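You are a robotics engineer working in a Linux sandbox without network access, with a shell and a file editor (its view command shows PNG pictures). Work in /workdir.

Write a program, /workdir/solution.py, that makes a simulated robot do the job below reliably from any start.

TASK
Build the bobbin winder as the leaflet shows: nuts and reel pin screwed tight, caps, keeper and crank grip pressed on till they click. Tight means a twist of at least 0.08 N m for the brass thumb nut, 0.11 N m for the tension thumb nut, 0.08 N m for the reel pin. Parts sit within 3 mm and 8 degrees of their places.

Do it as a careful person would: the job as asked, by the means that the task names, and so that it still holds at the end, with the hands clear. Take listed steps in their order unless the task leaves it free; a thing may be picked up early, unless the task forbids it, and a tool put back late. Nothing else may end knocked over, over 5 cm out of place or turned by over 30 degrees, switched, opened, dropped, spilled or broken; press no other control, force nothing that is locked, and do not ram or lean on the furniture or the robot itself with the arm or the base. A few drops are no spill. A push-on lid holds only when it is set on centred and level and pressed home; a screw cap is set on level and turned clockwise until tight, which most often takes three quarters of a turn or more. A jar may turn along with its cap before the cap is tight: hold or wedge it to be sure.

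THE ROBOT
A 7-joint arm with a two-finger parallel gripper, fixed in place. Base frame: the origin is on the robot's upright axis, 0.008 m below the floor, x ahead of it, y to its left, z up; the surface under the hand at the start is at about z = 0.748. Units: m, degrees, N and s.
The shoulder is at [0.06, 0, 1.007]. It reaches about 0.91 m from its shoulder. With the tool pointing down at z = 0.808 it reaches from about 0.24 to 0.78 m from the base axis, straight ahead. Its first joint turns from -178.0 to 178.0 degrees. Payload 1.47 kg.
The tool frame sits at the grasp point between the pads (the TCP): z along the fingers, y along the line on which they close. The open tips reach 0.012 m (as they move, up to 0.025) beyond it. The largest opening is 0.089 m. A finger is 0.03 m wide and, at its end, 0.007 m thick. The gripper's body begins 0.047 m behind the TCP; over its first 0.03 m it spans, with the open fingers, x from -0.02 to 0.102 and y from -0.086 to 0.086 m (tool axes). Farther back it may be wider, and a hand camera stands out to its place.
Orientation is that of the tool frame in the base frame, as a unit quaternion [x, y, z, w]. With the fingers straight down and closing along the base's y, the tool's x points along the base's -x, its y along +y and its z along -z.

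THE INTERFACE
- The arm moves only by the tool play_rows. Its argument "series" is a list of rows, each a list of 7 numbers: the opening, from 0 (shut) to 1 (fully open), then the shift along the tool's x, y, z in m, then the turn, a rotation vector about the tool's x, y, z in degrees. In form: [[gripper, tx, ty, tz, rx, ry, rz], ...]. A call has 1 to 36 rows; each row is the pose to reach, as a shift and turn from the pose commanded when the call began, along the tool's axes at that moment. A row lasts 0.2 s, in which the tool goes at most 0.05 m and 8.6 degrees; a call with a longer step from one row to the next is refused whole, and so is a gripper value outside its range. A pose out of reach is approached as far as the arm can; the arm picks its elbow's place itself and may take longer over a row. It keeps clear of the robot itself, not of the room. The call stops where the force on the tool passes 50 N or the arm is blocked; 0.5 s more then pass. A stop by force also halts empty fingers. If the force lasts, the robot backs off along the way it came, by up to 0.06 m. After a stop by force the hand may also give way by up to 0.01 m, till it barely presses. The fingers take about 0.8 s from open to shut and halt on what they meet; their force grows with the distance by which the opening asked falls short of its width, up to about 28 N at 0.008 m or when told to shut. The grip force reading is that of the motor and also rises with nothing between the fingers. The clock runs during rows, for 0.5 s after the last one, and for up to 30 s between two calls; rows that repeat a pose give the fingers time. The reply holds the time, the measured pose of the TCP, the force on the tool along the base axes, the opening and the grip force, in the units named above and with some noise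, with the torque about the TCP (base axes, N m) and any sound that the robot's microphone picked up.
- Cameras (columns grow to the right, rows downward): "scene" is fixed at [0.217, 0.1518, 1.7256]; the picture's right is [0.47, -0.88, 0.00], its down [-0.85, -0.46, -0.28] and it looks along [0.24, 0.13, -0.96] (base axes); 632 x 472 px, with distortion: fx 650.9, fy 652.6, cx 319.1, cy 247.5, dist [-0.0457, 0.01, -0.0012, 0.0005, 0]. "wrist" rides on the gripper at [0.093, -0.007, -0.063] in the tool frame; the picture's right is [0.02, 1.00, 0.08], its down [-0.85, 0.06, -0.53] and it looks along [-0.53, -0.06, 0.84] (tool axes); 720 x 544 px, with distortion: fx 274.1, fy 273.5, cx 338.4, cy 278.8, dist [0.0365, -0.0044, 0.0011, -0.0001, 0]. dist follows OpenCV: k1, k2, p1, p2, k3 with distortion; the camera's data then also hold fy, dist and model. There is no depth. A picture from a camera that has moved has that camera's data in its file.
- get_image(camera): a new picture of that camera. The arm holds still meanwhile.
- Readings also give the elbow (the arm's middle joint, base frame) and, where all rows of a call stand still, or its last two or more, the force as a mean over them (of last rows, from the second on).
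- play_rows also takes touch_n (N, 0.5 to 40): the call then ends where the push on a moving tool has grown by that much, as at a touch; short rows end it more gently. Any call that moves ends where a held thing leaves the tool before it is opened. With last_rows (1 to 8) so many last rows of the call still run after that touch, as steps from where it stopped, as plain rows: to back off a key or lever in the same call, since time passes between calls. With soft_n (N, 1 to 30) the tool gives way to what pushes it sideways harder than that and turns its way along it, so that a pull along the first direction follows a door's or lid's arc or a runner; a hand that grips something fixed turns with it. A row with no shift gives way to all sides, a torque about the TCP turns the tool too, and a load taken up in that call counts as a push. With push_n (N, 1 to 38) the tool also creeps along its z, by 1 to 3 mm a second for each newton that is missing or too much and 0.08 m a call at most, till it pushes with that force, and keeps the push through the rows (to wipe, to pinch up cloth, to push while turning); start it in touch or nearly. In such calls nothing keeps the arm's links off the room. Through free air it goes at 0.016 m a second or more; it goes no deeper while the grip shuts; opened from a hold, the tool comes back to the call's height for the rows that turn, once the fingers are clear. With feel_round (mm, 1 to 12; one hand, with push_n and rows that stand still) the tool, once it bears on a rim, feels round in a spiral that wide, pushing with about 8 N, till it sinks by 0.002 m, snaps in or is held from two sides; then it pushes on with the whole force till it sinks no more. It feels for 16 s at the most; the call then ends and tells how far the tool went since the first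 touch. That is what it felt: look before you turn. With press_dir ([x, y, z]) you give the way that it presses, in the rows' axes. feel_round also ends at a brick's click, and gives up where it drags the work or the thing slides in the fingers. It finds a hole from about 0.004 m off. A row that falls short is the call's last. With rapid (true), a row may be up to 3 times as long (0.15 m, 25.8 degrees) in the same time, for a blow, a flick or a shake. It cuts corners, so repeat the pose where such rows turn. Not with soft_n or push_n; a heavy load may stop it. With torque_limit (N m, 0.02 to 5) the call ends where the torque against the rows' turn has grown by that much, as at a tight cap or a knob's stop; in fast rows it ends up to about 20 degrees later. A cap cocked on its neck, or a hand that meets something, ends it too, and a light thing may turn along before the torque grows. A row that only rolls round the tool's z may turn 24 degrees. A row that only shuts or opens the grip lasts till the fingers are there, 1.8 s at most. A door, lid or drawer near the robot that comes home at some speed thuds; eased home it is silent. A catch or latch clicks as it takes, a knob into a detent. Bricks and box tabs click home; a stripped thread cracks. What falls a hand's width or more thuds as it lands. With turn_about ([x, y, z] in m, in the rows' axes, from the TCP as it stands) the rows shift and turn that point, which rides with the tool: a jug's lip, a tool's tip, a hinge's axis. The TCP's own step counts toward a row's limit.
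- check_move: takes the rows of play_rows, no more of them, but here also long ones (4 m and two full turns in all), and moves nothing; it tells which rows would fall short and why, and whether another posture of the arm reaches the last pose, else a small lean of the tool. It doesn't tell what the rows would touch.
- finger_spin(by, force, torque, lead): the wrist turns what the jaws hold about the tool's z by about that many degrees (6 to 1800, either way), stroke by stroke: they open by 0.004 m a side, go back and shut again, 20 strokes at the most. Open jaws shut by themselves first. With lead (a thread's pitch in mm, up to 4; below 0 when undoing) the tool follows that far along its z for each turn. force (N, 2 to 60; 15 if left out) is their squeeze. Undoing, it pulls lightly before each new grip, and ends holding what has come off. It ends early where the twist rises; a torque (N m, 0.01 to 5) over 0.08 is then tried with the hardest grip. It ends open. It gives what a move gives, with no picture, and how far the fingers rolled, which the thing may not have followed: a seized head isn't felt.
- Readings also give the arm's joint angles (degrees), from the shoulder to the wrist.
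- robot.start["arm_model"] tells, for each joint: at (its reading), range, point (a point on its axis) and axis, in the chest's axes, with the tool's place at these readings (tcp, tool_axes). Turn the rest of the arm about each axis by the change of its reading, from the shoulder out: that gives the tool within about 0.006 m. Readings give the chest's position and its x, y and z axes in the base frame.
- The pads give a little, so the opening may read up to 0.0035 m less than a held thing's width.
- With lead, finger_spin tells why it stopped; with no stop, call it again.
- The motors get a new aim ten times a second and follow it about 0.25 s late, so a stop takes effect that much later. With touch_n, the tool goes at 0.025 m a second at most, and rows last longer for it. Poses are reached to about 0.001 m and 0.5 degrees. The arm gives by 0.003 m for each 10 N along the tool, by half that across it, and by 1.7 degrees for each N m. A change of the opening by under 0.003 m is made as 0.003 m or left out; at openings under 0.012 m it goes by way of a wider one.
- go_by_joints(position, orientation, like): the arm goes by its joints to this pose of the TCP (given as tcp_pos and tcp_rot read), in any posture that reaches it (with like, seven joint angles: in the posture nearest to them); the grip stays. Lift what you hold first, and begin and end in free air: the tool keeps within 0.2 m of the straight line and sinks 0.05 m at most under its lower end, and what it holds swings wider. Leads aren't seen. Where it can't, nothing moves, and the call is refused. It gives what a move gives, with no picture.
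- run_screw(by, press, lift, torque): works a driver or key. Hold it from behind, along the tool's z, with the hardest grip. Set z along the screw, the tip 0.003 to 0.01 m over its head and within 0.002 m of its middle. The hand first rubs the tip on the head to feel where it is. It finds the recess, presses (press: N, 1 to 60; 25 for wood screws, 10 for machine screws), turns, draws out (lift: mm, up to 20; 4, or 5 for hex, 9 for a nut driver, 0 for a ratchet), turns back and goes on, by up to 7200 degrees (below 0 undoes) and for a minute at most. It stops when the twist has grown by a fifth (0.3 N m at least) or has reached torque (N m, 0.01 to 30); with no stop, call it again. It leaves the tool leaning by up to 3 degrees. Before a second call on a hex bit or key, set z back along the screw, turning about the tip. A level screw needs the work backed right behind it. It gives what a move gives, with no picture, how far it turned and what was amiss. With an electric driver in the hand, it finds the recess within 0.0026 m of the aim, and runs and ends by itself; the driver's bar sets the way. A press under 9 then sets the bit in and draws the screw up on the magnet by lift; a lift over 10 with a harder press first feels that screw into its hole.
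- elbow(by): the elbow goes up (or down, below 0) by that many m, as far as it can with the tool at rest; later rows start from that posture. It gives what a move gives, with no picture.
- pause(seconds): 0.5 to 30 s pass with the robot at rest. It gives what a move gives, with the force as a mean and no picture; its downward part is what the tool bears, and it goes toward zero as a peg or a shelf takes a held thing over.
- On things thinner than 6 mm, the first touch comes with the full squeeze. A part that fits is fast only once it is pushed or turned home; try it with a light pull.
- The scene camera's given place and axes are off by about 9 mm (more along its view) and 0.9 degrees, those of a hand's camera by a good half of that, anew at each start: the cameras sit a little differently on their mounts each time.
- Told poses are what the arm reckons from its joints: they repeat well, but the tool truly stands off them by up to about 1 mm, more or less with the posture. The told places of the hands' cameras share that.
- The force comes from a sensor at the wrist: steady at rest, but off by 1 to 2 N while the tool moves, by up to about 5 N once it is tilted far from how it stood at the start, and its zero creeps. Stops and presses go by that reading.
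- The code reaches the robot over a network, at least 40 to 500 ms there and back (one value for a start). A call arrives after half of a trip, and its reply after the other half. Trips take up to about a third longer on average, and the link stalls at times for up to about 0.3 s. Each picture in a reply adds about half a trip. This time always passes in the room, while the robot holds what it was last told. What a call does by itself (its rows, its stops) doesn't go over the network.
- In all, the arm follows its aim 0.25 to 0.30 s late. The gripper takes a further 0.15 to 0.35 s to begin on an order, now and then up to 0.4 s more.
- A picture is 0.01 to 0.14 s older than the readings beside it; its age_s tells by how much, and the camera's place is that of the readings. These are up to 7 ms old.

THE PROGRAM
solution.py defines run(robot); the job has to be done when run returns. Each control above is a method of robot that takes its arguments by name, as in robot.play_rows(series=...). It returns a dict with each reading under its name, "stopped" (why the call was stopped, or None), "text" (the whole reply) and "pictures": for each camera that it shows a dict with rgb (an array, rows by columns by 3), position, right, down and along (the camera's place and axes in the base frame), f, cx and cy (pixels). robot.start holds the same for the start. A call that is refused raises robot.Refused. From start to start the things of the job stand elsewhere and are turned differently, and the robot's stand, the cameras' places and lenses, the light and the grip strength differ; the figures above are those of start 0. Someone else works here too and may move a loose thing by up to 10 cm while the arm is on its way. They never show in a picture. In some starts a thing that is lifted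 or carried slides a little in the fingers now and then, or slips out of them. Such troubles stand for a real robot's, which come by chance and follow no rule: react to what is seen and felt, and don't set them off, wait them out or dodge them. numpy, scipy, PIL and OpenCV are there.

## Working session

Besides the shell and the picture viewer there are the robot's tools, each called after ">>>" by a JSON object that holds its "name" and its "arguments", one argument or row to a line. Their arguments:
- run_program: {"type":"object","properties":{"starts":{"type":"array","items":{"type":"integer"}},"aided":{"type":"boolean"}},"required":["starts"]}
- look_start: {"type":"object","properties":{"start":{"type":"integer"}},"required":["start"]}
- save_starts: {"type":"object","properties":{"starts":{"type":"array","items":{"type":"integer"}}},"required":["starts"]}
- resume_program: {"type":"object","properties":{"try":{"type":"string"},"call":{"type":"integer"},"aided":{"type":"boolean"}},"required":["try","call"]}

Start 0 reads:
time_s: 0.0
tcp_pos: [0.4561, 0.0791, 1.0089]
tcp_rot: [0.0, 1.0, -0.001, 0.0]
ft_force: [0.0, 0.0, 0.0]
wrist_torque: [0.0, 0.0, 0.0]
gripper_width: 0.0888
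grip_force: 0.0
joint angles: [93.1, -42.7, -62.9, 122.0, -37.5, 82.7, -136.4]
elbow: [0.117, -0.1779, 1.2389]
chest position: [0.0002, -0.0, 1.0071]
chest axes: [[1.0, 0.0001, 0.0], [-0.0001, 1.0, 0.0], [0.0, 0.0, 1.0]]
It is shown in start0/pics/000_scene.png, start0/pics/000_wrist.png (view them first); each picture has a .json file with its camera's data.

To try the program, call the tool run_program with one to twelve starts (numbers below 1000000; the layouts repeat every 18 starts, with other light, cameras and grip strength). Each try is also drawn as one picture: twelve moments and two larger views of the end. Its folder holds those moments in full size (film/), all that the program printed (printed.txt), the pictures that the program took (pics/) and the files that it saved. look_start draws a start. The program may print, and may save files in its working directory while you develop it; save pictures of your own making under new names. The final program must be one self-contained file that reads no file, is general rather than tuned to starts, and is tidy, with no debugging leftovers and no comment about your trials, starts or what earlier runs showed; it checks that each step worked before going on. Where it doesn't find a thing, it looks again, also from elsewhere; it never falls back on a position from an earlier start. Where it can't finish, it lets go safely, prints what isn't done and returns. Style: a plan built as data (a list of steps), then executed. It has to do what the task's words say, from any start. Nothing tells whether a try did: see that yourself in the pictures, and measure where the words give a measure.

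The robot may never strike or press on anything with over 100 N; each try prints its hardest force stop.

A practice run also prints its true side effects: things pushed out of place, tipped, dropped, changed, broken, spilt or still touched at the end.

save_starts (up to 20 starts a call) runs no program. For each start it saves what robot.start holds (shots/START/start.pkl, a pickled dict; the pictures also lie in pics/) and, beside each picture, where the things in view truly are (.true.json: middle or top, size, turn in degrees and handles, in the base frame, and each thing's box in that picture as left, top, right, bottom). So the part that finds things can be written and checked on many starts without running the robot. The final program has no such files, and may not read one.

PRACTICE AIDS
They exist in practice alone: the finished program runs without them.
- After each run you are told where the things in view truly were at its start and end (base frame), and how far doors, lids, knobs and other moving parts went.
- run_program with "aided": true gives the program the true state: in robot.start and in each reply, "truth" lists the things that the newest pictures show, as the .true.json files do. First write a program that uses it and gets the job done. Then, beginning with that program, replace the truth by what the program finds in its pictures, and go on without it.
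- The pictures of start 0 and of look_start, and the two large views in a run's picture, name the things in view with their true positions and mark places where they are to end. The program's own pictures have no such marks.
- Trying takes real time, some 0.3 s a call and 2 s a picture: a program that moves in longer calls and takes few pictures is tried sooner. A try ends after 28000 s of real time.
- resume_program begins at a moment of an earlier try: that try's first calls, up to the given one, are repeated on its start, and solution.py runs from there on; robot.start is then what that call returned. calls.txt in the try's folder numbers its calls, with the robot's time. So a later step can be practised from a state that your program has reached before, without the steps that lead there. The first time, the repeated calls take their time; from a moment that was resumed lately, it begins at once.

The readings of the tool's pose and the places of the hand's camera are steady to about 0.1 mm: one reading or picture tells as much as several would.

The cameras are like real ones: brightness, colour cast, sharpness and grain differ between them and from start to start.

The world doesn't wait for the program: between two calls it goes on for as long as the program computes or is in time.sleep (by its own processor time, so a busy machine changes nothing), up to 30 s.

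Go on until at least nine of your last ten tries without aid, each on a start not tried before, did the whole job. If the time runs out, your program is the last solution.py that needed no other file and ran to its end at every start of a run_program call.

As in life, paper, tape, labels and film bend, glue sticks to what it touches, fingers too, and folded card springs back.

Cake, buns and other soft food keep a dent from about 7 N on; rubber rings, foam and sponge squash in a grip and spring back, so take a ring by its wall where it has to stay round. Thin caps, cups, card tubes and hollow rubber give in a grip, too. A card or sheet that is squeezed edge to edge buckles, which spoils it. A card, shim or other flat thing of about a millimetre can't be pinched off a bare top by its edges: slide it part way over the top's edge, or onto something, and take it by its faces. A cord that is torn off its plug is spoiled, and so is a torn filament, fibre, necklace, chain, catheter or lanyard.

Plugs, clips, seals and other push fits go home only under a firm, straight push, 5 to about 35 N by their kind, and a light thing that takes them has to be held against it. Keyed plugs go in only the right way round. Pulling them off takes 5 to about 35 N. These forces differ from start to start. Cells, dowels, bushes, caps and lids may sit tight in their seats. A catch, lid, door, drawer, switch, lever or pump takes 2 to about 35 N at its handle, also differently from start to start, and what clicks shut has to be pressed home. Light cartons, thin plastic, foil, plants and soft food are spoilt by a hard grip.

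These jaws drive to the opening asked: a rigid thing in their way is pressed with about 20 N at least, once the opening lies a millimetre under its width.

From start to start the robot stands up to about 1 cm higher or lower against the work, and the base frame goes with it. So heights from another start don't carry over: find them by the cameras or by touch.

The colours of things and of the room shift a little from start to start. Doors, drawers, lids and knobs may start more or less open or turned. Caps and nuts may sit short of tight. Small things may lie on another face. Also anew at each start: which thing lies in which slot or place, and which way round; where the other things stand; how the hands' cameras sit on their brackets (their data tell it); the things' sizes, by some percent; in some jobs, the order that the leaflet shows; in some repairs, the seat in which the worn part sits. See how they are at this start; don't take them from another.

```bash
cd /workdir; ls -laR . | head -50; cat start0/pics/*.json; nproc; free -g; python3 -V
```

```text
.:
total 16
drwxr-xr-x  4 agent agent 4096 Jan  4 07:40 .
drwxr-xr-x 22 root  root  4096 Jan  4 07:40 ..
drwxr-xr-x  2 agent agent 4096 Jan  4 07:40 pics
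drwxr-xr-x  3 agent agent 4096 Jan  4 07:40 start0

./pics:
total 8
drwxr-xr-x 2 agent agent 4096 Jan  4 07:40 .
drwxr-xr-x 4 agent agent 4096 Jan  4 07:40 ..

./start0:
total 12
drwxr-xr-x 3 agent agent 4096 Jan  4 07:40 .
drwxr-xr-x 4 agent agent 4096 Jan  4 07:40 ..
drwxr-xr-x 2 agent agent 4096 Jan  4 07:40 pics

./start0/pics:
total 984
drwxr-xr-x 2 agent agent   4096 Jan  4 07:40 .
drwxr-xr-x 3 agent agent   4096 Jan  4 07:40 ..
-rw-r--r-- 1 agent agent    274 Jan  1  1970 000_scene.json
-rw-r--r-- 1 agent agent 423479 Jan  1  1970 000_scene.png
-rw-r--r-- 1 agent agent    276 Jan  1  1970 000_wrist.json
-rw-r--r-- 1 agent agent 564453 Jan  1  1970 000_wrist.png
{"position": [0.217, 0.1518, 1.7256], "right": [0.4745, -0.8802, 0.0], "down": [-0.8463, -0.4562, -0.2751], "along": [0.2422, 0.1306, -0.9614], "f": 650.9, "cx": 319.1, "cy": 247.5, "fy": 652.6, "dist": [-0.0457, 0.01, -0.0012, 0.0005, 0], "model": "radial", "age_s": 0.055}{"position": [0.3624, 0.0734, 1.0718], "right": [-0.0204, 0.9966, -0.08], "down": [0.846, 0.0599, 0.5298], "along": [0.5328, -0.0569, -0.8444], "f": 274.1, "cx": 338.4, "cy": 278.8, "fy": 273.5, "dist": [0.0365, -0.0044, 0.0011, -0.0001, 0], "model": "radial", "age_s": 0.043}2
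               total        used        free      shared  buff/cache   available
Mem:               3           0           3           0           0           3
Swap:              0           0           0
Python 3.13.15
```

View /workdir/start0/pics/000_scene.png

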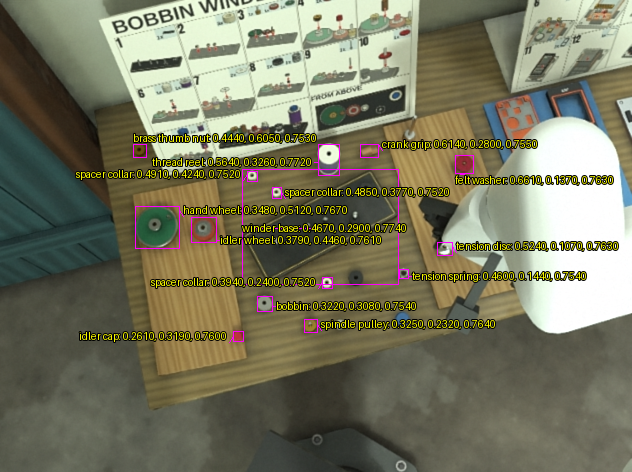

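View /workdir/start0/pics/000_wrist.png

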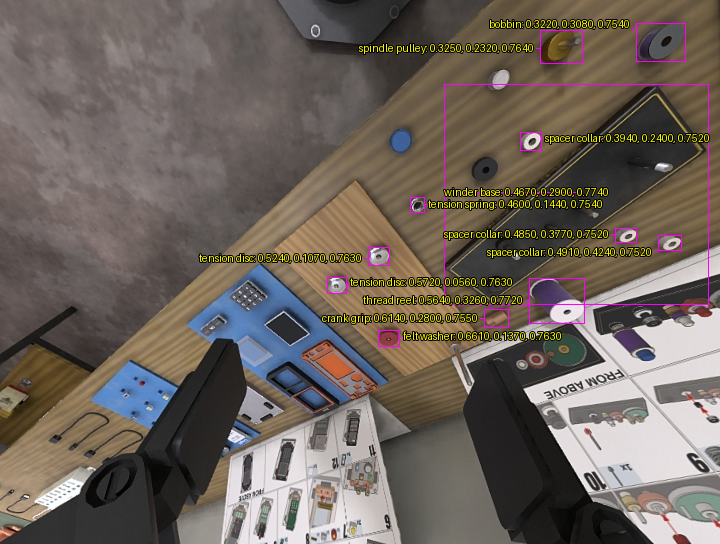

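>>> {"name": "save_starts", "arguments": {
  "starts": [0,1,2,3,4,5,6,7,8,9,10,11,12,13,14,15,16,17]
}}

```text
shots/0: start.pkl, pics/000_scene.true.json, pics/000_wrist.true.json
shots/1: start.pkl, pics/000_scene.true.json, pics/000_wrist.true.json
shots/2: start.pkl, pics/000_scene.true.json, pics/000_wrist.true.json
shots/3: start.pkl, pics/000_scene.true.json, pics/000_wrist.true.json
shots/4: start.pkl, pics/000_scene.true.json, pics/000_wrist.true.json
shots/5: start.pkl, pics/000_scene.true.json, pics/000_wrist.true.json
shots/6: start.pkl, pics/000_scene.true.json, pics/000_wrist.true.json
shots/7: start.pkl, pics/000_scene.true.json, pics/000_wrist.true.json
shots/8: start.pkl, pics/000_scene.true.json, pics/000_wrist.true.json
shots/9: start.pkl, pics/000_scene.true.json, pics/000_wrist.true.json
shots/10: start.pkl, pics/000_scene.true.json, pics/000_wrist.true.json
shots/11: start.pkl, pics/000_scene.true.json, pics/000_wrist.true.json
shots/12: start.pkl, pics/000_scene.true.json, pics/000_wrist.true.json
shots/13: start.pkl, pics/000_scene.true.json, pics/000_wrist.true.json
shots/14: start.pkl, pics/000_scene.true.json, pics/000_wrist.true.json
shots/15: start.pkl, pics/000_scene.true.json, pics/000_wrist.true.json
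shots/16: start.pkl, pics/000_scene.true.json, pics/000_wrist.true.json
shots/17: start.pkl, pics/000_scene.true.json, pics/000_wrist.true.json
```

```bash
cd /workdir; ls shots/0 shots/0/pics; cat shots/0/pics/000_scene.true.json; echo; python3 -c "
import pickle
d=pickle.load(open('shots/0/start.pkl','rb'))
for k,v in d.items():
    if k!='pictures': print(k, v)
for k,v in d['pictures'].items():
    print(k,{a:(b if a!='rgb' else b.shape) for a,b in v.items()})
"; pip list 2>/dev/null
```

```text
shots/0:
pics
start.pkl

shots/0/pics:
000_scene.json
000_scene.png
000_scene.true.json
000_wrist.json
000_wrist.png
000_wrist.true.json
{"time_s": 0.0, "things": [{"name": "winder base", "centre": [0.467, 0.29, 0.774], "size": [0.227, 0.087, 0.053], "yaw": -34.0, "tilt": 0, "foot_top_z": [0.748, 0.8], "box": [242, 169, 398, 284]}, {"name": "spacer collar", "centre": [0.394, 0.24, 0.752], "size": [0.014, 0.014, 0.008], "yaw": -127.0, "tilt": 0, "foot_top_z": [0.748, 0.756], "box": [322, 277, 332, 288]}, {"name": "spacer collar", "centre": [0.491, 0.424, 0.752], "size": [0.014, 0.014, 0.008], "yaw": 7.0, "tilt": 0, "foot_top_z": [0.748, 0.756], "box": [247, 171, 257, 181]}, {"name": "spacer collar", "centre": [0.485, 0.377, 0.752], "size": [0.014, 0.014, 0.008], "yaw": 163.0, "tilt": 0, "foot_top_z": [0.748, 0.756], "box": [272, 187, 281, 198]}, {"name": "hand wheel", "centre": [0.348, 0.512, 0.767], "size": [0.066, 0.066, 0.027], "yaw": -33.0, "tilt": 0, "foot_top_z": [0.753, 0.78], "box": [135, 206, 179, 248]}, {"name": "idler wheel", "centre": [0.379, 0.446, 0.761], "size": [0.037, 0.037, 0.014], "yaw": -25.0, "tilt": 0, "foot_top_z": [0.753, 0.768], "box": [191, 217, 216, 242]}, {"name": "spindle pulley", "centre": [0.325, 0.232, 0.764], "size": [0.019, 0.019, 0.033], "yaw":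 177.0, "tilt": 0, "foot_top_z": [0.748, 0.781], "box": [304, 319, 317, 332]}, {"name": "bobbin", "centre": [0.322, 0.308, 0.754], "size": [0.021, 0.021, 0.012], "yaw": -35.0, "tilt": 0, "foot_top_z": [0.748, 0.76], "box": [257, 296, 272, 311]}, {"name": "tension disc", "centre": [0.524, 0.107, 0.763], "size": [0.025, 0.025, 0.003], "yaw": 135.0, "tilt": 0, "foot_top_z": [0.761, 0.764], "box": [437, 242, 452, 255]}, {"name": "tension disc", "centre": [0.572, 0.056, 0.763], "size": [0.025, 0.025, 0.003], "yaw": -34.0, "tilt": 0, "foot_top_z": [0.761, 0.764]}, {"name": "tension spring", "centre": [0.46, 0.144, 0.754], "size": [0.013, 0.013, 0.012], "yaw": 15.0, "tilt": 0, "foot_top_z": [0.748, 0.76], "box": [399, 269, 408, 278]}, {"name": "felt washer", "centre": [0.661, 0.137, 0.763], "size": [0.029, 0.029, 0.004], "yaw": -36.0, "tilt": 0, "foot_top_z": [0.761, 0.765], "box": [455, 155, 473, 173]}, {"name": "thread reel", "centre": [0.564, 0.326, 0.772], "size": [0.033, 0.033, 0.049], "yaw": -66.0, "tilt": 0, "foot_top_z": [0.748, 0.796], "box": [318, 144, 339, 175]}, {"name": "brass thumb nut", "centre": [0.444, 0.605, 0.753], "size": [0.019, 0.019, 0.011], "yaw": -54.0, "tilt": 0, "foot_top_z": [0.748, 0.759], "box": [133, 144, 146, 157]}, {"name": "crank grip", "centre": [0.614, 0.28, 0.755], "size": [0.014, 0.014, 0.027], "yaw": 136.0, "tilt": 90, "foot_top_z": [0.748, 0.762], "box": [360, 144, 378, 157]}, {"name": "idler cap", "centre": [0.261, 0.319, 0.76], "size": [0.014, 0.014, 0.012], "yaw": 96.0, "tilt": 0, "foot_top_z": [0.753, 0.766], "box": [233, 331, 243, 341]}]}
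stopped None
text time_s: 0.0
tcp_pos: [0.4561, 0.0791, 1.0089]
tcp_rot: [0.0, 1.0, -0.001, 0.0]
ft_force: [0.0, 0.0, 0.0]
wrist_torque: [0.0, 0.0, 0.0]
gripper_width: 0.0888
grip_force: 0.0
joint angles: [93.1, -42.7, -62.9, 122.0, -37.5, 82.7, -136.4]
elbow: [0.117, -0.1779, 1.2389]
chest position: [0.0002, -0.0, 1.0071]
chest axes: [[1.0, 0.0001, 0.0], [-0.0001, 1.0, 0.0], [0.0, 0.0, 1.0]]
time_s 0.0
tcp_pos [0.4561, 0.0791, 1.0089]
tcp_rot [0.0, 1.0, -0.001, 0.0]
ft_force [0.0, 0.0, 0.0]
wrist_torque [0.0, 0.0, 0.0]
gripper_width 0.0888
grip_force 0.0
joint angles [93.1, -42.7, -62.9, 122.0, -37.5, 82.7, -136.4]
elbow [0.117, -0.1779, 1.2389]
chest position [0.0002, -0.0, 1.0071]
chest axes [[1.0, 0.0001, 0.0], [-0.0001, 1.0, 0.0], [0.0, 0.0, 1.0]]
arm_model {'at': [93.15, -42.67, -62.95, 121.99, -37.54, 82.69, -136.41], 'range': [[-175.0, 175.0], [-116.0, 118.0], [-175.0, 175.0], [-3.0, 181.0], [-175.0, 175.0], [-95.0, 178.0], [-175.0, 175.0]], 'point': [[0.06, 0.0, 0.0], [0.06, 0.0, 0.0], [0.0709, -0.1983, 0.2154], [0.1166, -0.1782, 0.2316], [0.401, 0.027, 0.2487], [0.401, 0.027, 0.2487], [0.4561, 0.0793, 0.1517]], 'axis': [[0.0, 0.0, 1.0], [-0.9985, -0.0549, 0.0], [0.0372, -0.6768, 0.7352], [-0.4901, 0.6288, 0.6037], [0.7189, 0.6832, -0.128], [-0.6889, 0.7248, -0.0007], [-0.0001, -0.0011, -1.0]], 'slides': [False, False, False, False, False, False, False], 'tcp': [0.4561, 0.0791, 0.0019], 'tool_axes': [[-1.0, 0.0007, 0.0001], [0.0007, 1.0, -0.0011], [-0.0001, -0.0011, -1.0]]}
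scene {'position': array([0.217 , 0.1518, 1.7256]), 'right': array([ 0.4745, -0.8802,  0.    ]), 'down': array([-0.8463, -0.4562, -0.2751]), 'along': array([ 0.2422,  0.1306, -0.9614]), 'f': 650.9, 'cx': 319.1, 'cy': 247.5, 'fy': 652.6, 'dist': array([-0.0457,  0.01  , -0.0012,  0.0005,  0.    ]), 'model': 'radial', 'age_s': 0.055, 'rgb': (472, 632, 3)}
wrist {'position': array([0.3624, 0.0734, 1.0718]), 'right': array([-0.0204,  0.9966, -0.08  ]), 'down': array([0.846 , 0.0599, 0.5298]), 'along': array([ 0.5328, -0.0569, -0.8444]), 'f': 274.1, 'cx': 338.4, 'cy': 278.8, 'fy': 273.5, 'dist': array([ 0.0365, -0.0044,  0.0011, -0.0001,  0.    ]), 'model': 'radial', 'age_s': 0.043, 'rgb': (544, 720, 3)}
```

```bash
cd /workdir; python3 -c "
import sys,pkgutil
print([m.name for m in pkgutil.iter_modules() if 'site-packages' in str(m.module_finder)])
import cv2,numpy,scipy; print(cv2.__version__,numpy.__version__,scipy.__version__)
"; which gcc g++ cc clang; lscpu | head -30; mkdir -p v; python3 -c "
import pickle,cv2,numpy as np
ims=[pickle.load(open(f'shots/{i}/start.pkl','rb'))['pictures']['scene']['rgb'] for i in range(18)]
print([i.shape for i in ims])
for k in range(3):
    a=ims[6*k:6*k+6]
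    cv2.imwrite(f'v/sc{k}.png',np.vstack([np.hstack(a[:3]),np.hstack(a[3:])])[:,:,::-1])
cv2.imwrite('v/s0.png',cv2.resize(ims[0][:380,80:520],None,fx=3.5,fy=3.5,interpolation=cv2.INTER_CUBIC)[:,:,::-1])
"
```

```text
['OpenGL', 'PIL', 'absl', 'etils', 'fsspec', 'glfw', 'importlib_resources', 'mujoco', 'numpy', 'scipy', 'typing_extensions', 'zipp']
4.12.0 2.3.5 1.16.1
[(472, 632, 3), (472, 632, 3), (472, 632, 3), (472, 632, 3), (472, 632, 3), (472, 632, 3), (472, 632, 3), (472, 632, 3), (472, 632, 3), (472, 632, 3), (472, 632, 3), (472, 632, 3), (472, 632, 3), (472, 632, 3), (472, 632, 3), (472, 632, 3), (472, 632, 3), (472, 632, 3)]which: no gcc in (/usr/local/sbin:/usr/local/bin:/usr/sbin:/usr/bin:/sbin:/bin)
which: no g++ in (/usr/local/sbin:/usr/local/bin:/usr/sbin:/usr/bin:/sbin:/bin)
which: no cc in (/usr/local/sbin:/usr/local/bin:/usr/sbin:/usr/bin:/sbin:/bin)
which: no clang in (/usr/local/sbin:/usr/local/bin:/usr/sbin:/usr/bin:/sbin:/bin)
bash: lscpu: command not found
```

View /workdir/v/s0.png

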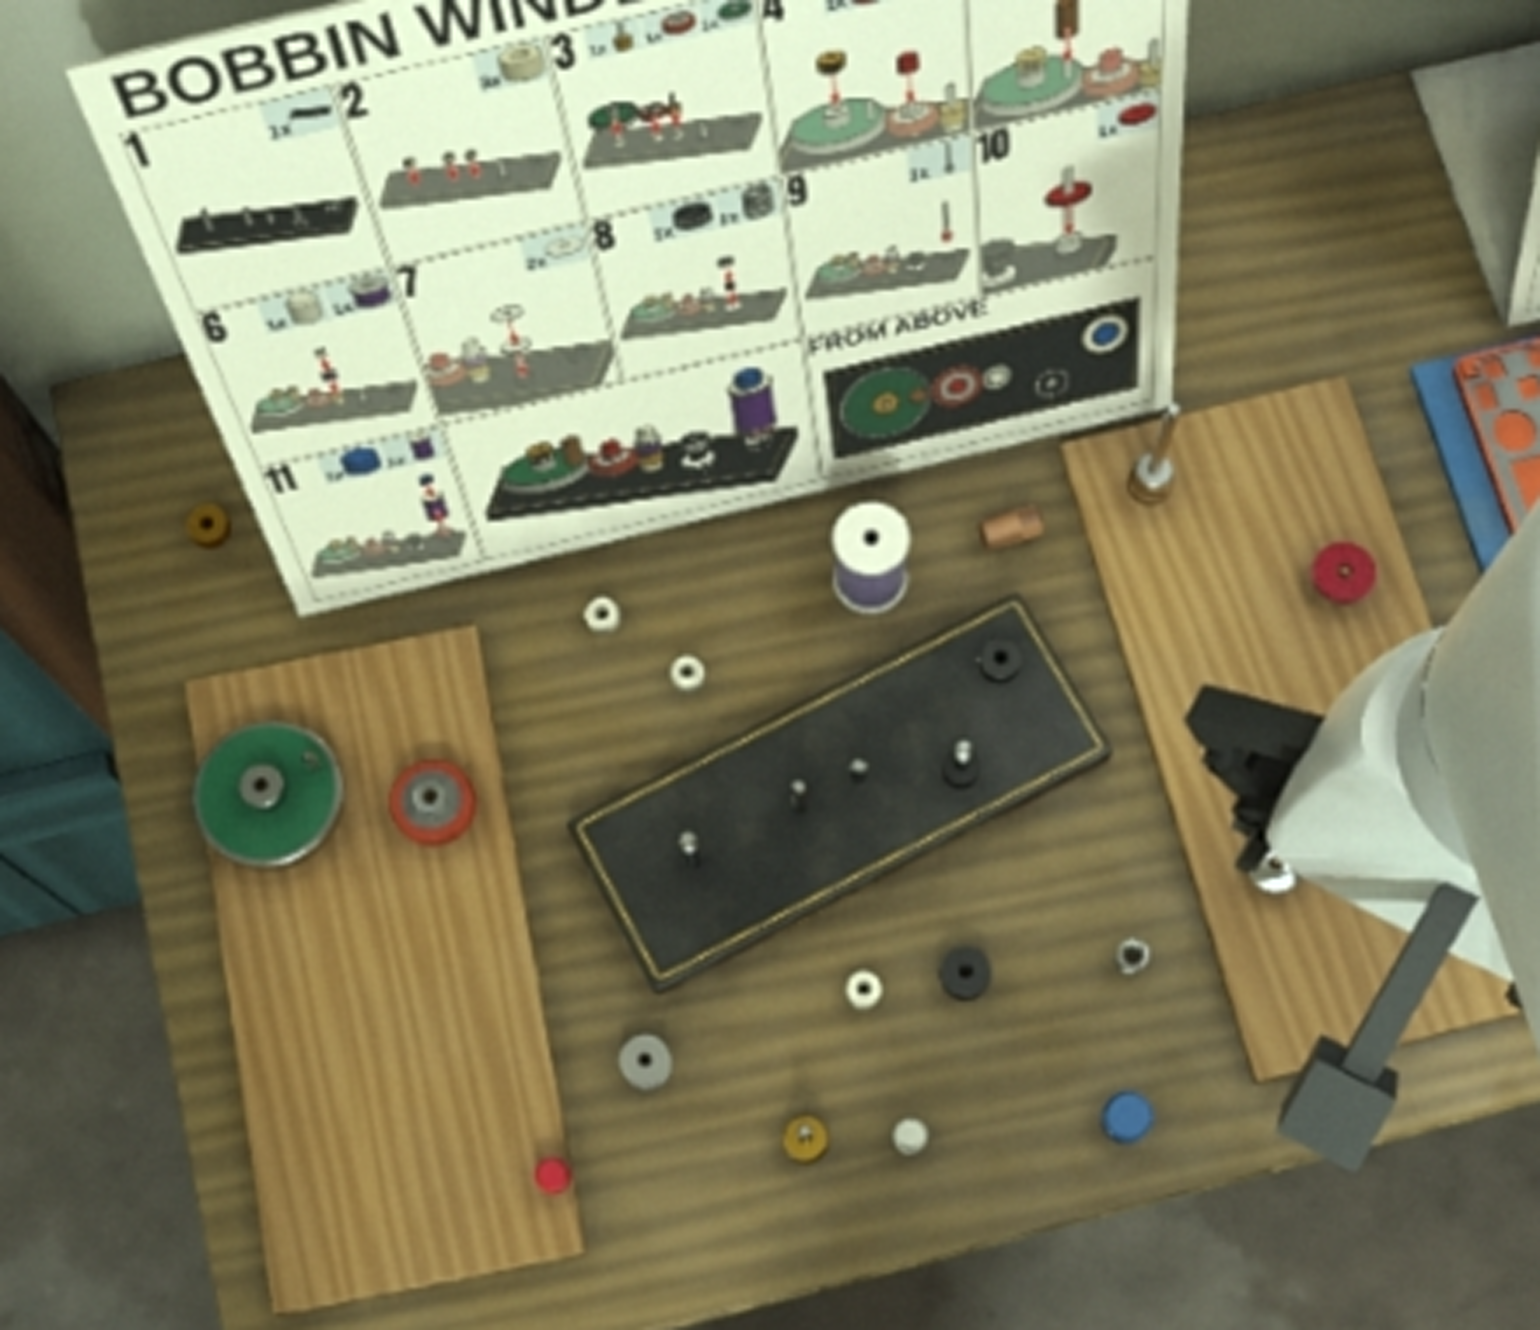

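View /workdir/v/sc0.png

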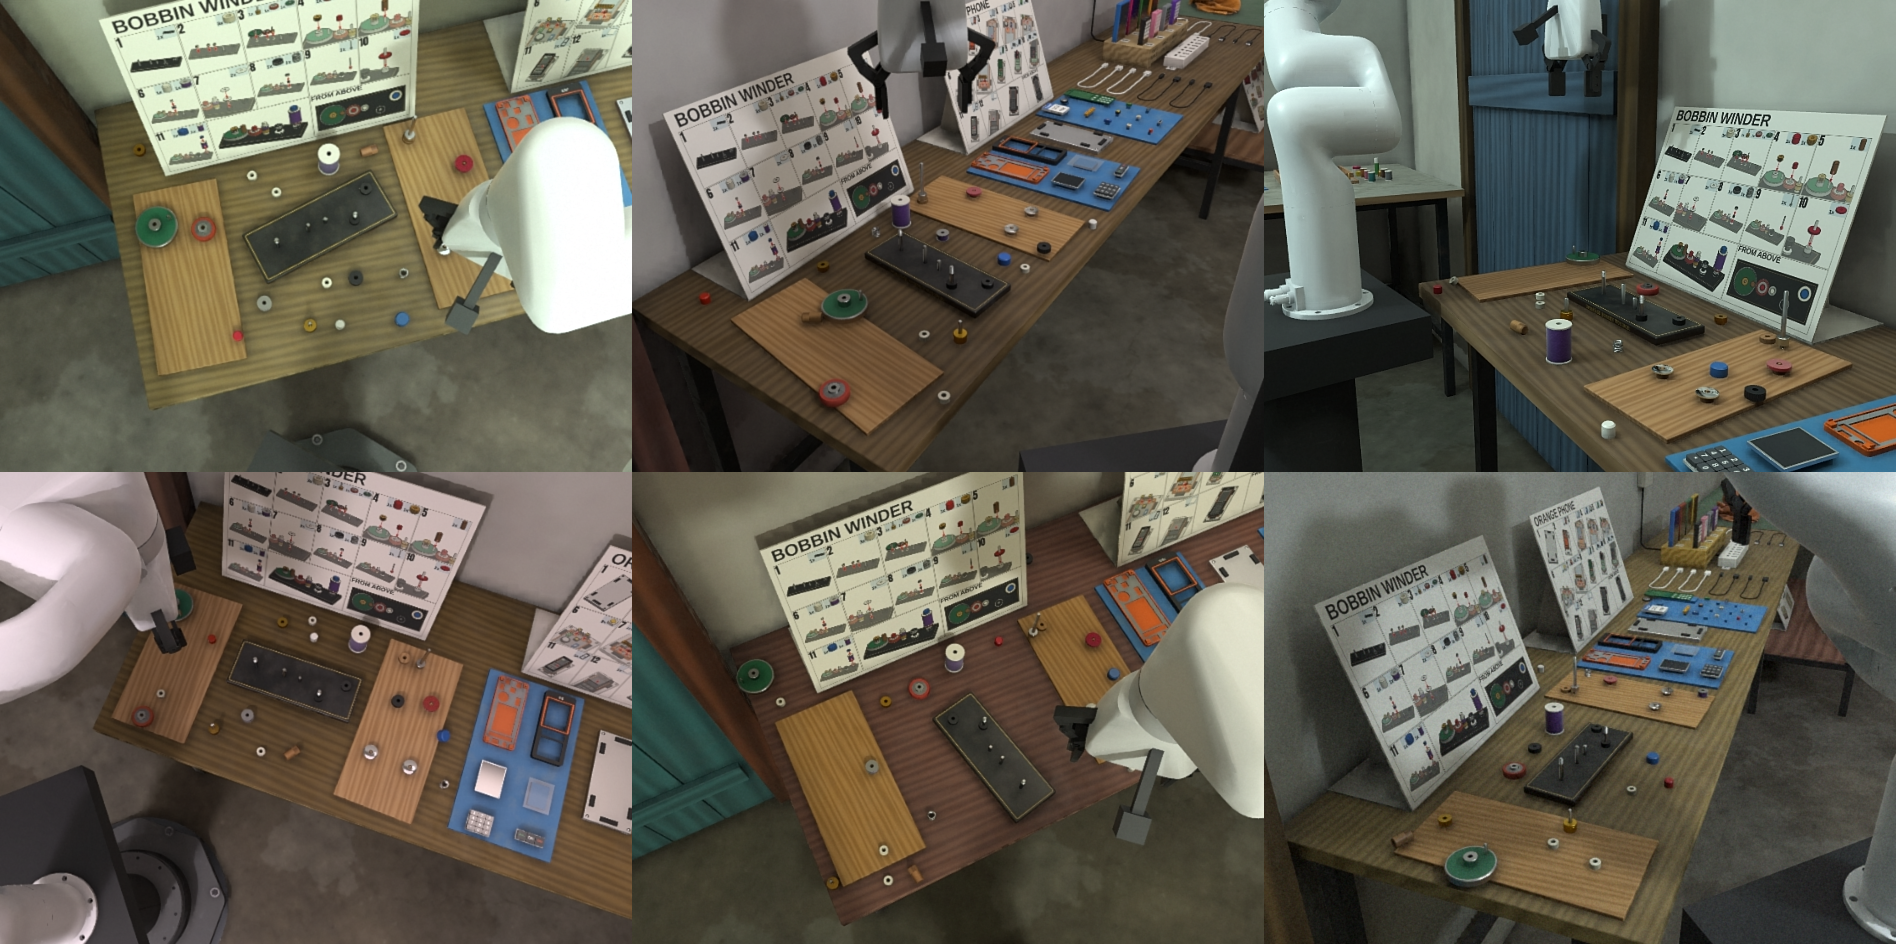

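View /workdir/v/sc1.png

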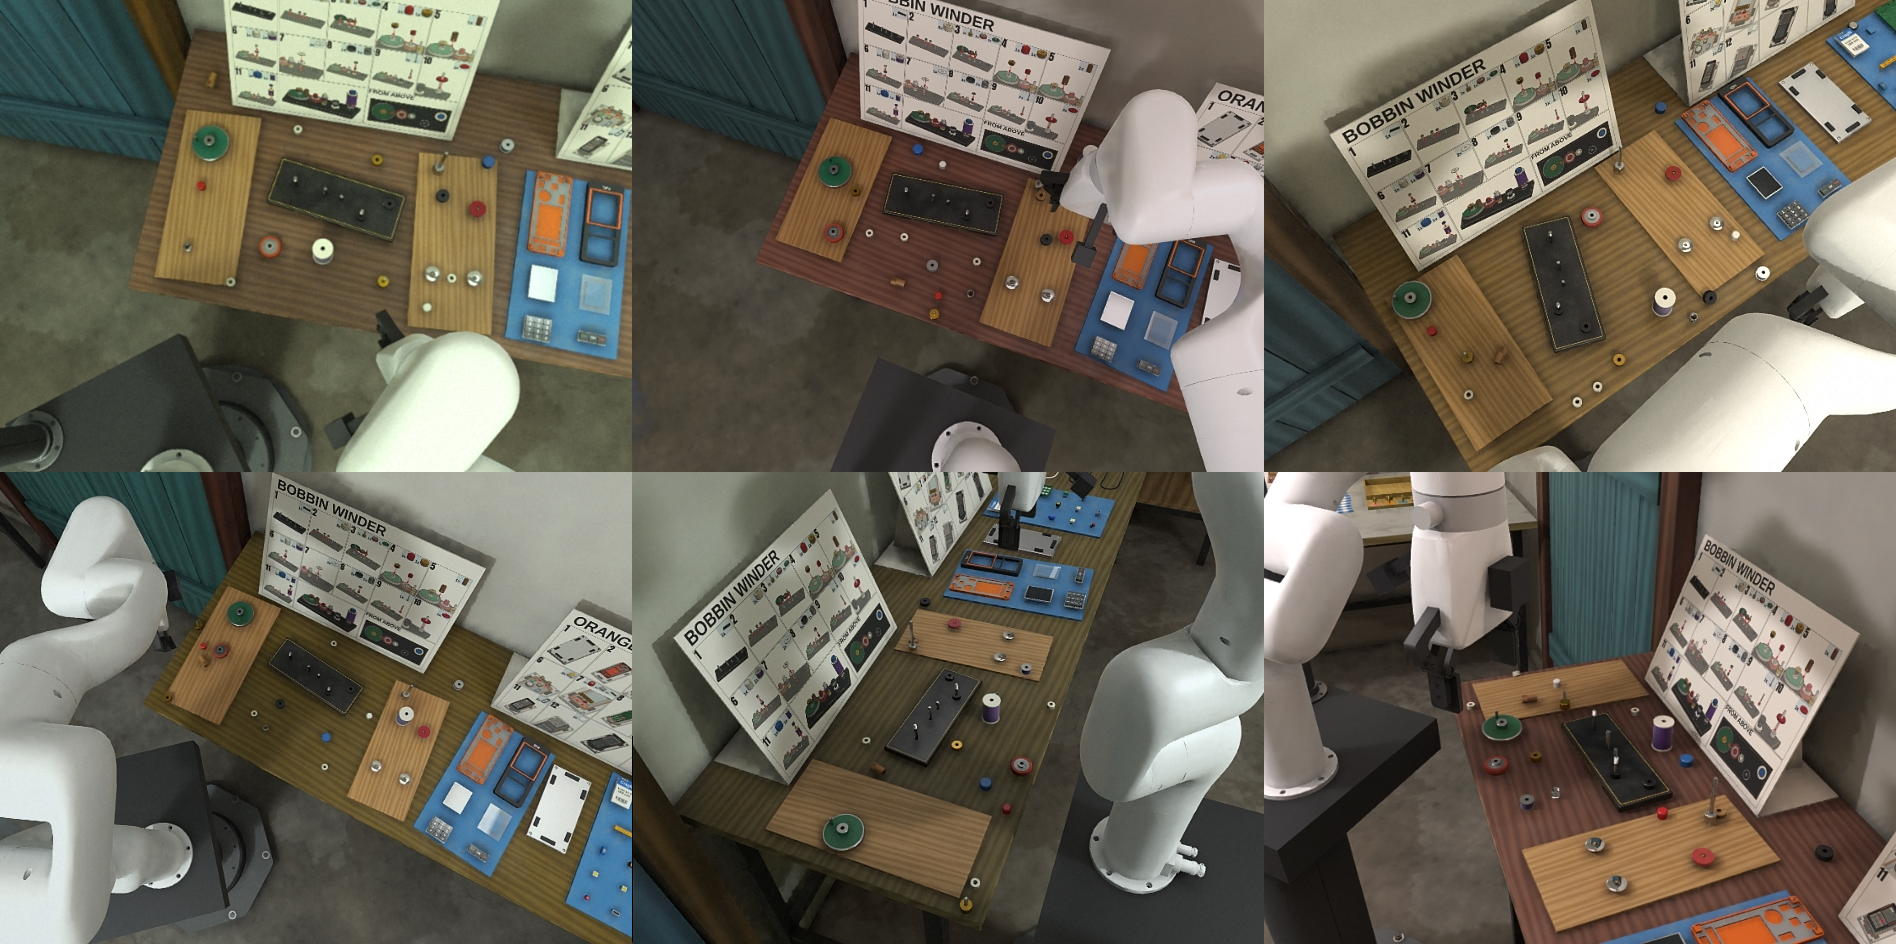

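View /workdir/v/sc2.png

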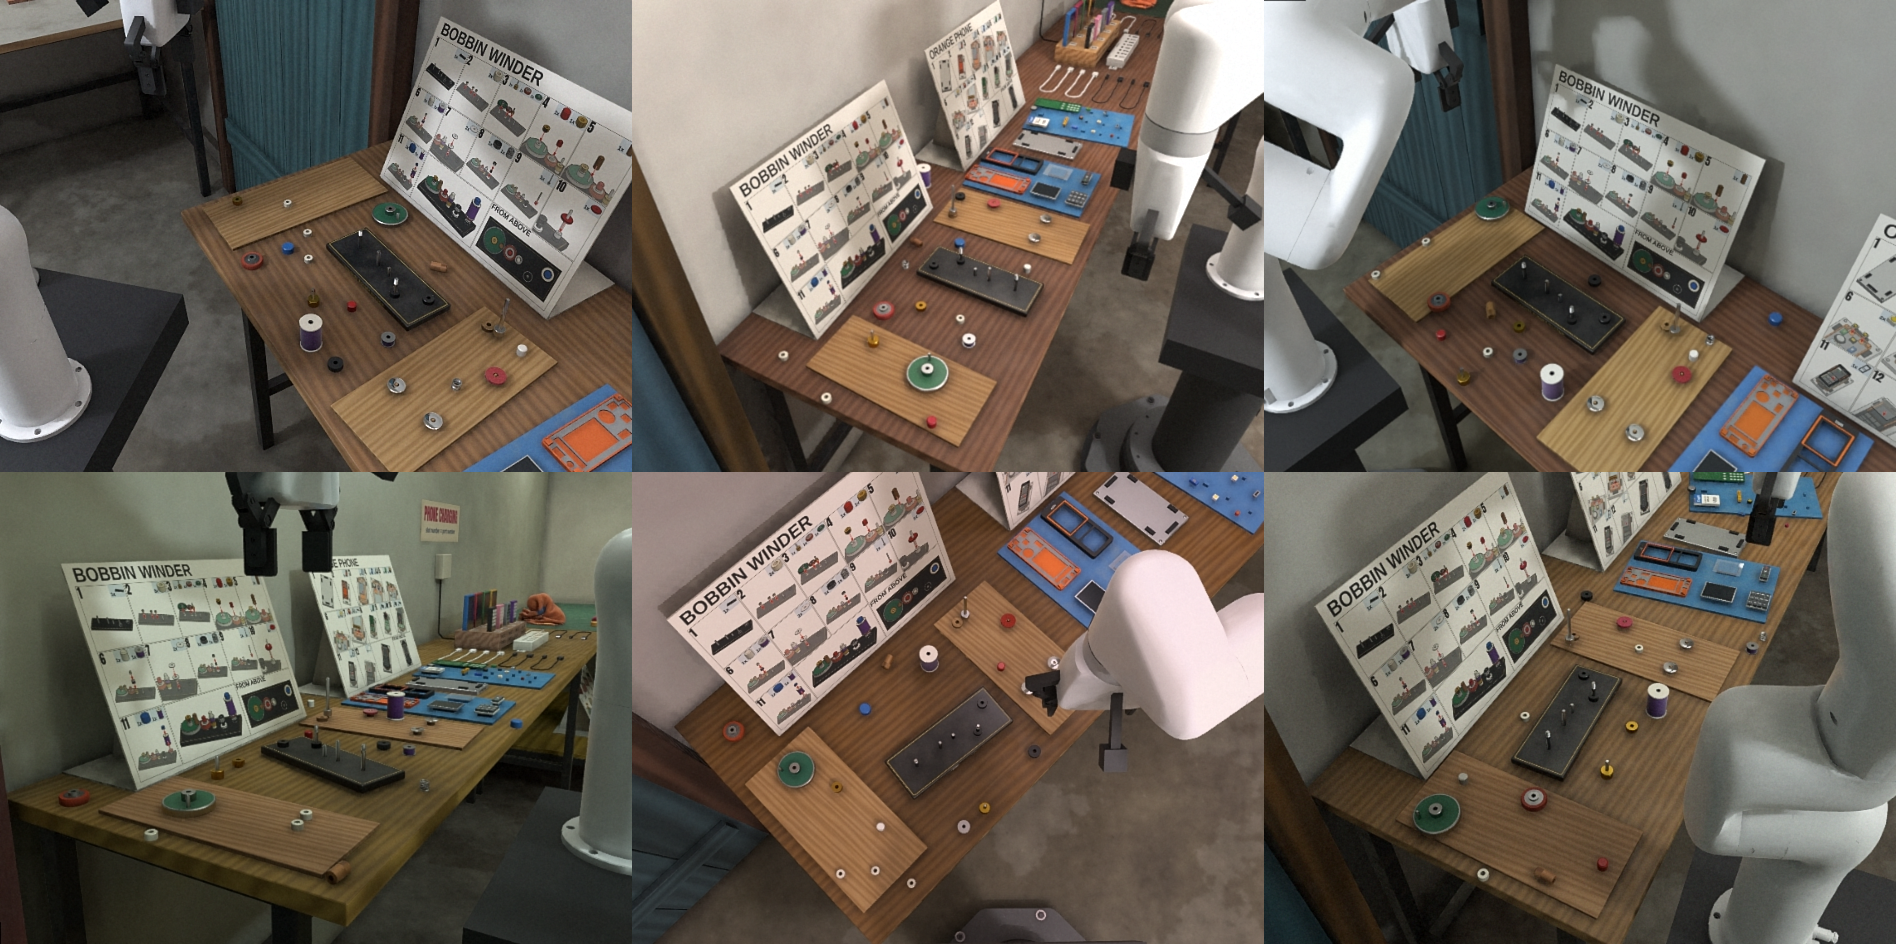

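```bash
cd /workdir; cat > tr.py <<'E'
import json,pickle,collections
D=collections.defaultdict(list)
for i in range(18):
    d=pickle.load(open(f'shots/{i}/start.pkl','rb'))
    w=d['pictures']['wrist']
    print(i,d['tcp_pos'],d['tcp_rot'],d['joint angles'],d['chest position'][2],w['f'],w['cx'],w['cy'])
    seen=set()
    for c in('scene','wrist'):
        for t in json.load(open(f'shots/{i}/pics/000_{c}.true.json'))['things']:
            k=(t['name'],tuple(t['centre']))
            if k in seen: continue
            seen.add(k); D[t['name']].append((i,t))
import numpy as np
for n,l in D.items():
    s=np.array([t['size'] for i,t in l]); c=np.array([t['centre'] for i,t in l])
    r=np.hypot(c[:,0],c[:,1])
    print(n,len(l),s.min(0),s.max(0),'tilt',collections.Counter(t['tilt'] for i,t in l),'r',r.min().round(2),r.max().round(2),set(k for i,t in l for k in t)-{'name','centre','size','yaw','tilt','foot_top_z','box'})
for i,t in D['winder base']: print(i,t['centre'],t['size'],t['yaw'],t['foot_top_z'])
E
python3 tr.py
```

```text
0 [0.4561, 0.0791, 1.0089] [0.0, 1.0, -0.001, 0.0] [93.1, -42.7, -62.9, 122.0, -37.5, 82.7, -136.4] 1.0071 274.1 338.4 278.8
1 [0.4589, 0.2731, 1.031] [0.0, 1.0, 0.0, 0.0] [31.8, 0.9, 2.6, 105.3, -0.1, 73.8, -145.5] 1.007 245.2 357.7 273.1
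2 [0.4578, -0.0673, 1.0505] [0.0, 1.0, 0.0, 0.0] [-96.2, -46.8, 60.4, 115.4, 39.3, 91.8, 135.5] 1.0072 280.5 369.4 255.7
3 [0.3911, 0.2612, 1.0616] [0.001, 1.0, 0.0, 0.0] [38.9, -11.2, -0.6, 113.3, -0.1, 77.9, -141.6] 1.007 270.5 360.9 280.4
4 [0.3686, 0.1318, 1.0741] [0.0, 1.0, 0.0, 0.0] [68.0, -34.8, -32.5, 124.8, -17.9, 85.8, -138.3] 1.0071 276.5 359.8 266.9
5 [0.4545, -0.089, 1.0563] [-0.001, 1.0, 0.0, 0.0] [-97.7, -44.1, 60.0, 114.7, 37.1, 91.0, 134.1] 1.0071 265.7 348.5 278.6
6 [0.4169, -0.0127, 1.0132] [0.0, 1.0, -0.001, 0.001] [75.9, -53.2, -54.8, 128.8, -41.0, 89.1, -143.7] 1.0071 229.4 356.3 269.8
7 [0.4645, -0.0247, 0.9972] [0.0, 1.0, 0.0, 0.0] [78.6, -42.6, -64.3, 123.3, -38.1, 80.9, -151.2] 1.0071 285.2 356.9 278.6
8 [0.1369, -0.3799, 1.0517] [0.001, 1.0, 0.0, 0.0] [-78.8, -17.7, 0.2, 121.1, 0.1, 76.7, 101.4] 1.007 299.2 369.9 270.6
9 [0.1903, 0.3745, 0.9845] [0.001, 1.0, 0.0, 0.0] [71.8, -14.6, -0.8, 129.3, -0.2, 65.4, -108.9] 1.0069 274.8 344.5 259.9
10 [0.3491, -0.3411, 1.0141] [0.0, 1.0, 0.0, 0.0] [-47.9, -5.8, -1.8, 115.5, -0.2, 70.3, 130.4] 1.007 278.3 370.7 259.6
11 [0.4595, -0.0585, 1.047] [0.0, 1.0, 0.0, 0.0] [-94.4, -46.4, 60.6, 116.0, 39.1, 91.0, 137.1] 1.0068 265.1 361.4 285.9
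12 [0.1361, 0.3422, 1.0388] [-0.001, 1.0, 0.0, 0.001] [77.4, -25.1, 0.0, 129.3, 0.0, 75.8, -102.6] 1.007 250.9 359.8 278.3
13 [0.2403, 0.3355, 1.0134] [0.0, 1.0, 0.001, 0.001] [59.1, -18.7, 2.4, 128.2, 0.7, 70.3, -118.9] 1.0071 298.2 365.2 267.4
14 [0.4079, 0.0418, 1.0691] [0.001, 1.0, 0.001, 0.0] [80.7, -47.8, -48.5, 121.7, -33.8, 93.6, -138.8] 1.0073 248.7 371.4 255.7
15 [0.3634, 0.1455, 1.0215] [-0.001, 1.0, -0.001, 0.0] [64.0, -33.0, -30.5, 133.5, -16.6, 76.4, -138.4] 1.0069 229.6 363.5 272.3
16 [0.4504, -0.0156, 1.0089] [0.0, 1.0, 0.0, 0.0] [79.3, -47.1, -60.8, 124.0, -39.9, 85.2, -147.2] 1.0071 332.4 338.4 275.8
17 [0.1867, -0.3992, 1.0566] [0.0, 1.0, 0.0, 0.0] [-72.4, -11.8, 0.1, 114.7, 0.0, 77.0, 107.6] 1.007 298.0 351.2 261.8
winder base 18 [0.206 0.079 0.048] [0.229 0.087 0.053] tilt Counter({0: 18}) r 0.44 0.59 set()
spacer collar 54 [0.013 0.013 0.008] [0.015 0.015 0.008] tilt Counter({0: 52, 44: 1, 41: 1}) r 0.25 0.89 set()
hand wheel 18 [0.06  0.06  0.024] [0.067 0.067 0.027] tilt Counter({0: 17, 6: 1}) r 0.37 0.82 set()
idler wheel 18 [0.034 0.034 0.013] [0.037 0.037 0.015] tilt Counter({0: 18}) r 0.27 0.72 set()
spindle pulley 18 [0.017 0.017 0.03 ] [0.019 0.019 0.033] tilt Counter({0: 18}) r 0.3 0.74 set()
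bobbin 18 [0.019 0.019 0.011] [0.021 0.021 0.012] tilt Counter({0: 18}) r 0.36 0.84 set()
tension disc 36 [0.023 0.023 0.003] [0.025 0.025 0.003] tilt Counter({0: 36}) r 0.38 0.67 set()
tension spring 18 [0.012 0.012 0.011] [0.013 0.013 0.012] tilt Counter({0: 18}) r 0.31 0.75 set()
felt washer 18 [0.026 0.026 0.004] [0.029 0.029 0.004] tilt Counter({0: 18}) r 0.5 0.76 set()
thread reel 18 [0.03  0.03  0.044] [0.033 0.033 0.049] tilt Counter({0: 18}) r 0.37 0.75 set()
brass thumb nut 18 [0.017 0.017 0.01 ] [0.019 0.019 0.011] tilt Counter({0: 18}) r 0.31 0.75 set()
crank grip 18 [0.013 0.013 0.024] [0.015 0.015 0.027] tilt Counter({90: 18}) r 0.33 0.72 set()
idler cap 18 [0.013 0.013 0.011] [0.015 0.015 0.012] tilt Counter({0: 18}) r 0.22 0.77 set()
0 [0.467, 0.29, 0.774] [0.227, 0.087, 0.053] -34.0 [0.748, 0.8]
1 [0.498, 0.259, 0.765] [0.225, 0.086, 0.052] -140.0 [0.739, 0.791]
2 [0.396, -0.285, 0.761] [0.216, 0.082, 0.05] -95.0 [0.736, 0.786]
3 [0.552, 0.218, 0.762] [0.225, 0.086, 0.052] -42.0 [0.736, 0.789]
4 [0.448, 0.26, 0.765] [0.211, 0.081, 0.049] 53.0 [0.74, 0.789]
5 [0.473, 0.189, 0.76] [0.206, 0.079, 0.048] -51.0 [0.736, 0.784]
6 [0.494, 0.296, 0.757] [0.225, 0.086, 0.052] -47.0 [0.731, 0.783]
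7 [0.48, 0.21, 0.773] [0.229, 0.087, 0.053] -81.0 [0.747, 0.8]
8 [0.417, -0.174, 0.771] [0.225, 0.086, 0.052] 163.0 [0.745, 0.797]
9 [0.45, 0.29, 0.769] [0.207, 0.079, 0.048] -49.0 [0.745, 0.793]
10 [0.419, -0.142, 0.773] [0.208, 0.079, 0.048] -97.0 [0.749, 0.797]
11 [0.481, 0.235, 0.77] [0.225, 0.086, 0.052] -41.0 [0.743, 0.796]
12 [0.449, 0.315, 0.77] [0.207, 0.079, 0.048] -44.0 [0.745, 0.794]
13 [0.504, 0.22, 0.758] [0.226, 0.086, 0.052] -3.0 [0.732, 0.784]
14 [0.442, -0.176, 0.758] [0.229, 0.087, 0.053] -85.0 [0.732, 0.785]
15 [0.448, -0.083, 0.758] [0.216, 0.082, 0.05] -19.0 [0.733, 0.783]
16 [0.476, 0.16, 0.766] [0.208, 0.08, 0.048] -52.0 [0.742, 0.79]
17 [0.402, -0.234, 0.768] [0.223, 0.085, 0.052] -93.0 [0.743, 0.794]
```

```bash
cd /workdir; cat > solution.py <<'E'
import numpy as np, os, pickle, time
from scipy.spatial.transform import Rotation as Rot

def down(yaw, pitch=0.0):
    """Fingers down; the camera looks toward heading yaw (deg); pitch>0 tilts the fingers toward the heading."""
    return (Rot.from_euler('z', yaw, degrees=True)*Rot.from_euler('y', 180-pitch, degrees=True)).as_matrix()

class Arm:
    def __init__(s, robot):
        s.r=robot; s.g=1.0; s.take(robot.start); s.cp, s.cR = s.p.copy(), s.R.copy()
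    def take(s, d):
        s.last=d; s.p=np.array(d['tcp_pos']); s.R=Rot.from_quat(d['tcp_rot']).as_matrix(); return d
    def move(s,p,R=None,g=None,step=0.04,**kw):
        p=np.array(p,float); R=s.cR if R is None else R
        if g is not None: s.g=g
        d=s.cR.T@(p-s.cp); w=Rot.from_matrix(s.cR.T@R).as_rotvec(degrees=True)
        n=int(max(1,np.ceil(np.linalg.norm(d)/step),np.ceil(np.linalg.norm(w)/8)))
        rows=[[s.g,*(d*k/n),*(w*k/n)] for k in range(1,n+1)]
        o=s.take(s.r.play_rows(series=[[float(x) for x in r] for r in rows],**kw))
        s.cp,s.cR=p,R
        print('move',p.round(4),'err',((s.p-p)*1000).round(2),Rot.from_matrix(R.T@s.R).as_rotvec(degrees=True).round(2),o['stopped'],list(o.get('pictures',{})), o['joint angles'])
        return o

def run(robot):
    print(os.getcwd())
    a=Arm(robot)
    H=42.
    u=np.array([np.cos(np.radians(H)),np.sin(np.radians(H)),0]); v=np.array([-u[1],u[0],0])
    b=np.array([0.467,0.29,0.748])
    def shot():
        o=robot.get_image(camera='wrist'); 
        for t in o.get('truth',[]): 
            if t['name'] not in seen: seen.add(t['name']); print(t)
        return o
    seen=set()
    o=a.move(b+[0,0,.2],down(H)); print(o['text']); print(shot()['text'])
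    for z in (.24,.12):
        for y in (0.16,0.04,-0.08):
            a.move(b+u*0.07+v*y+[0,0,z],down(H,35)); shot()
    for p in ([0.467,0.29],[0.42,0.325],[0.53,0.25],[0.36,0.48],[0.33,0.25],[0.42,0.18],[0.54,0.09],[0.64,0.19]):
        a.move([p[0]-0.01,p[1]-0.01,0.748+(0.085 if p[0]<0.6 else 0.13)],down(H)); shot()
    a.move(b+[0,0,.2],down(H))
    print(robot.check_move(series=[[1,-0.6,0,0,0,0,0]]))
E
```

```text
(no output)
```

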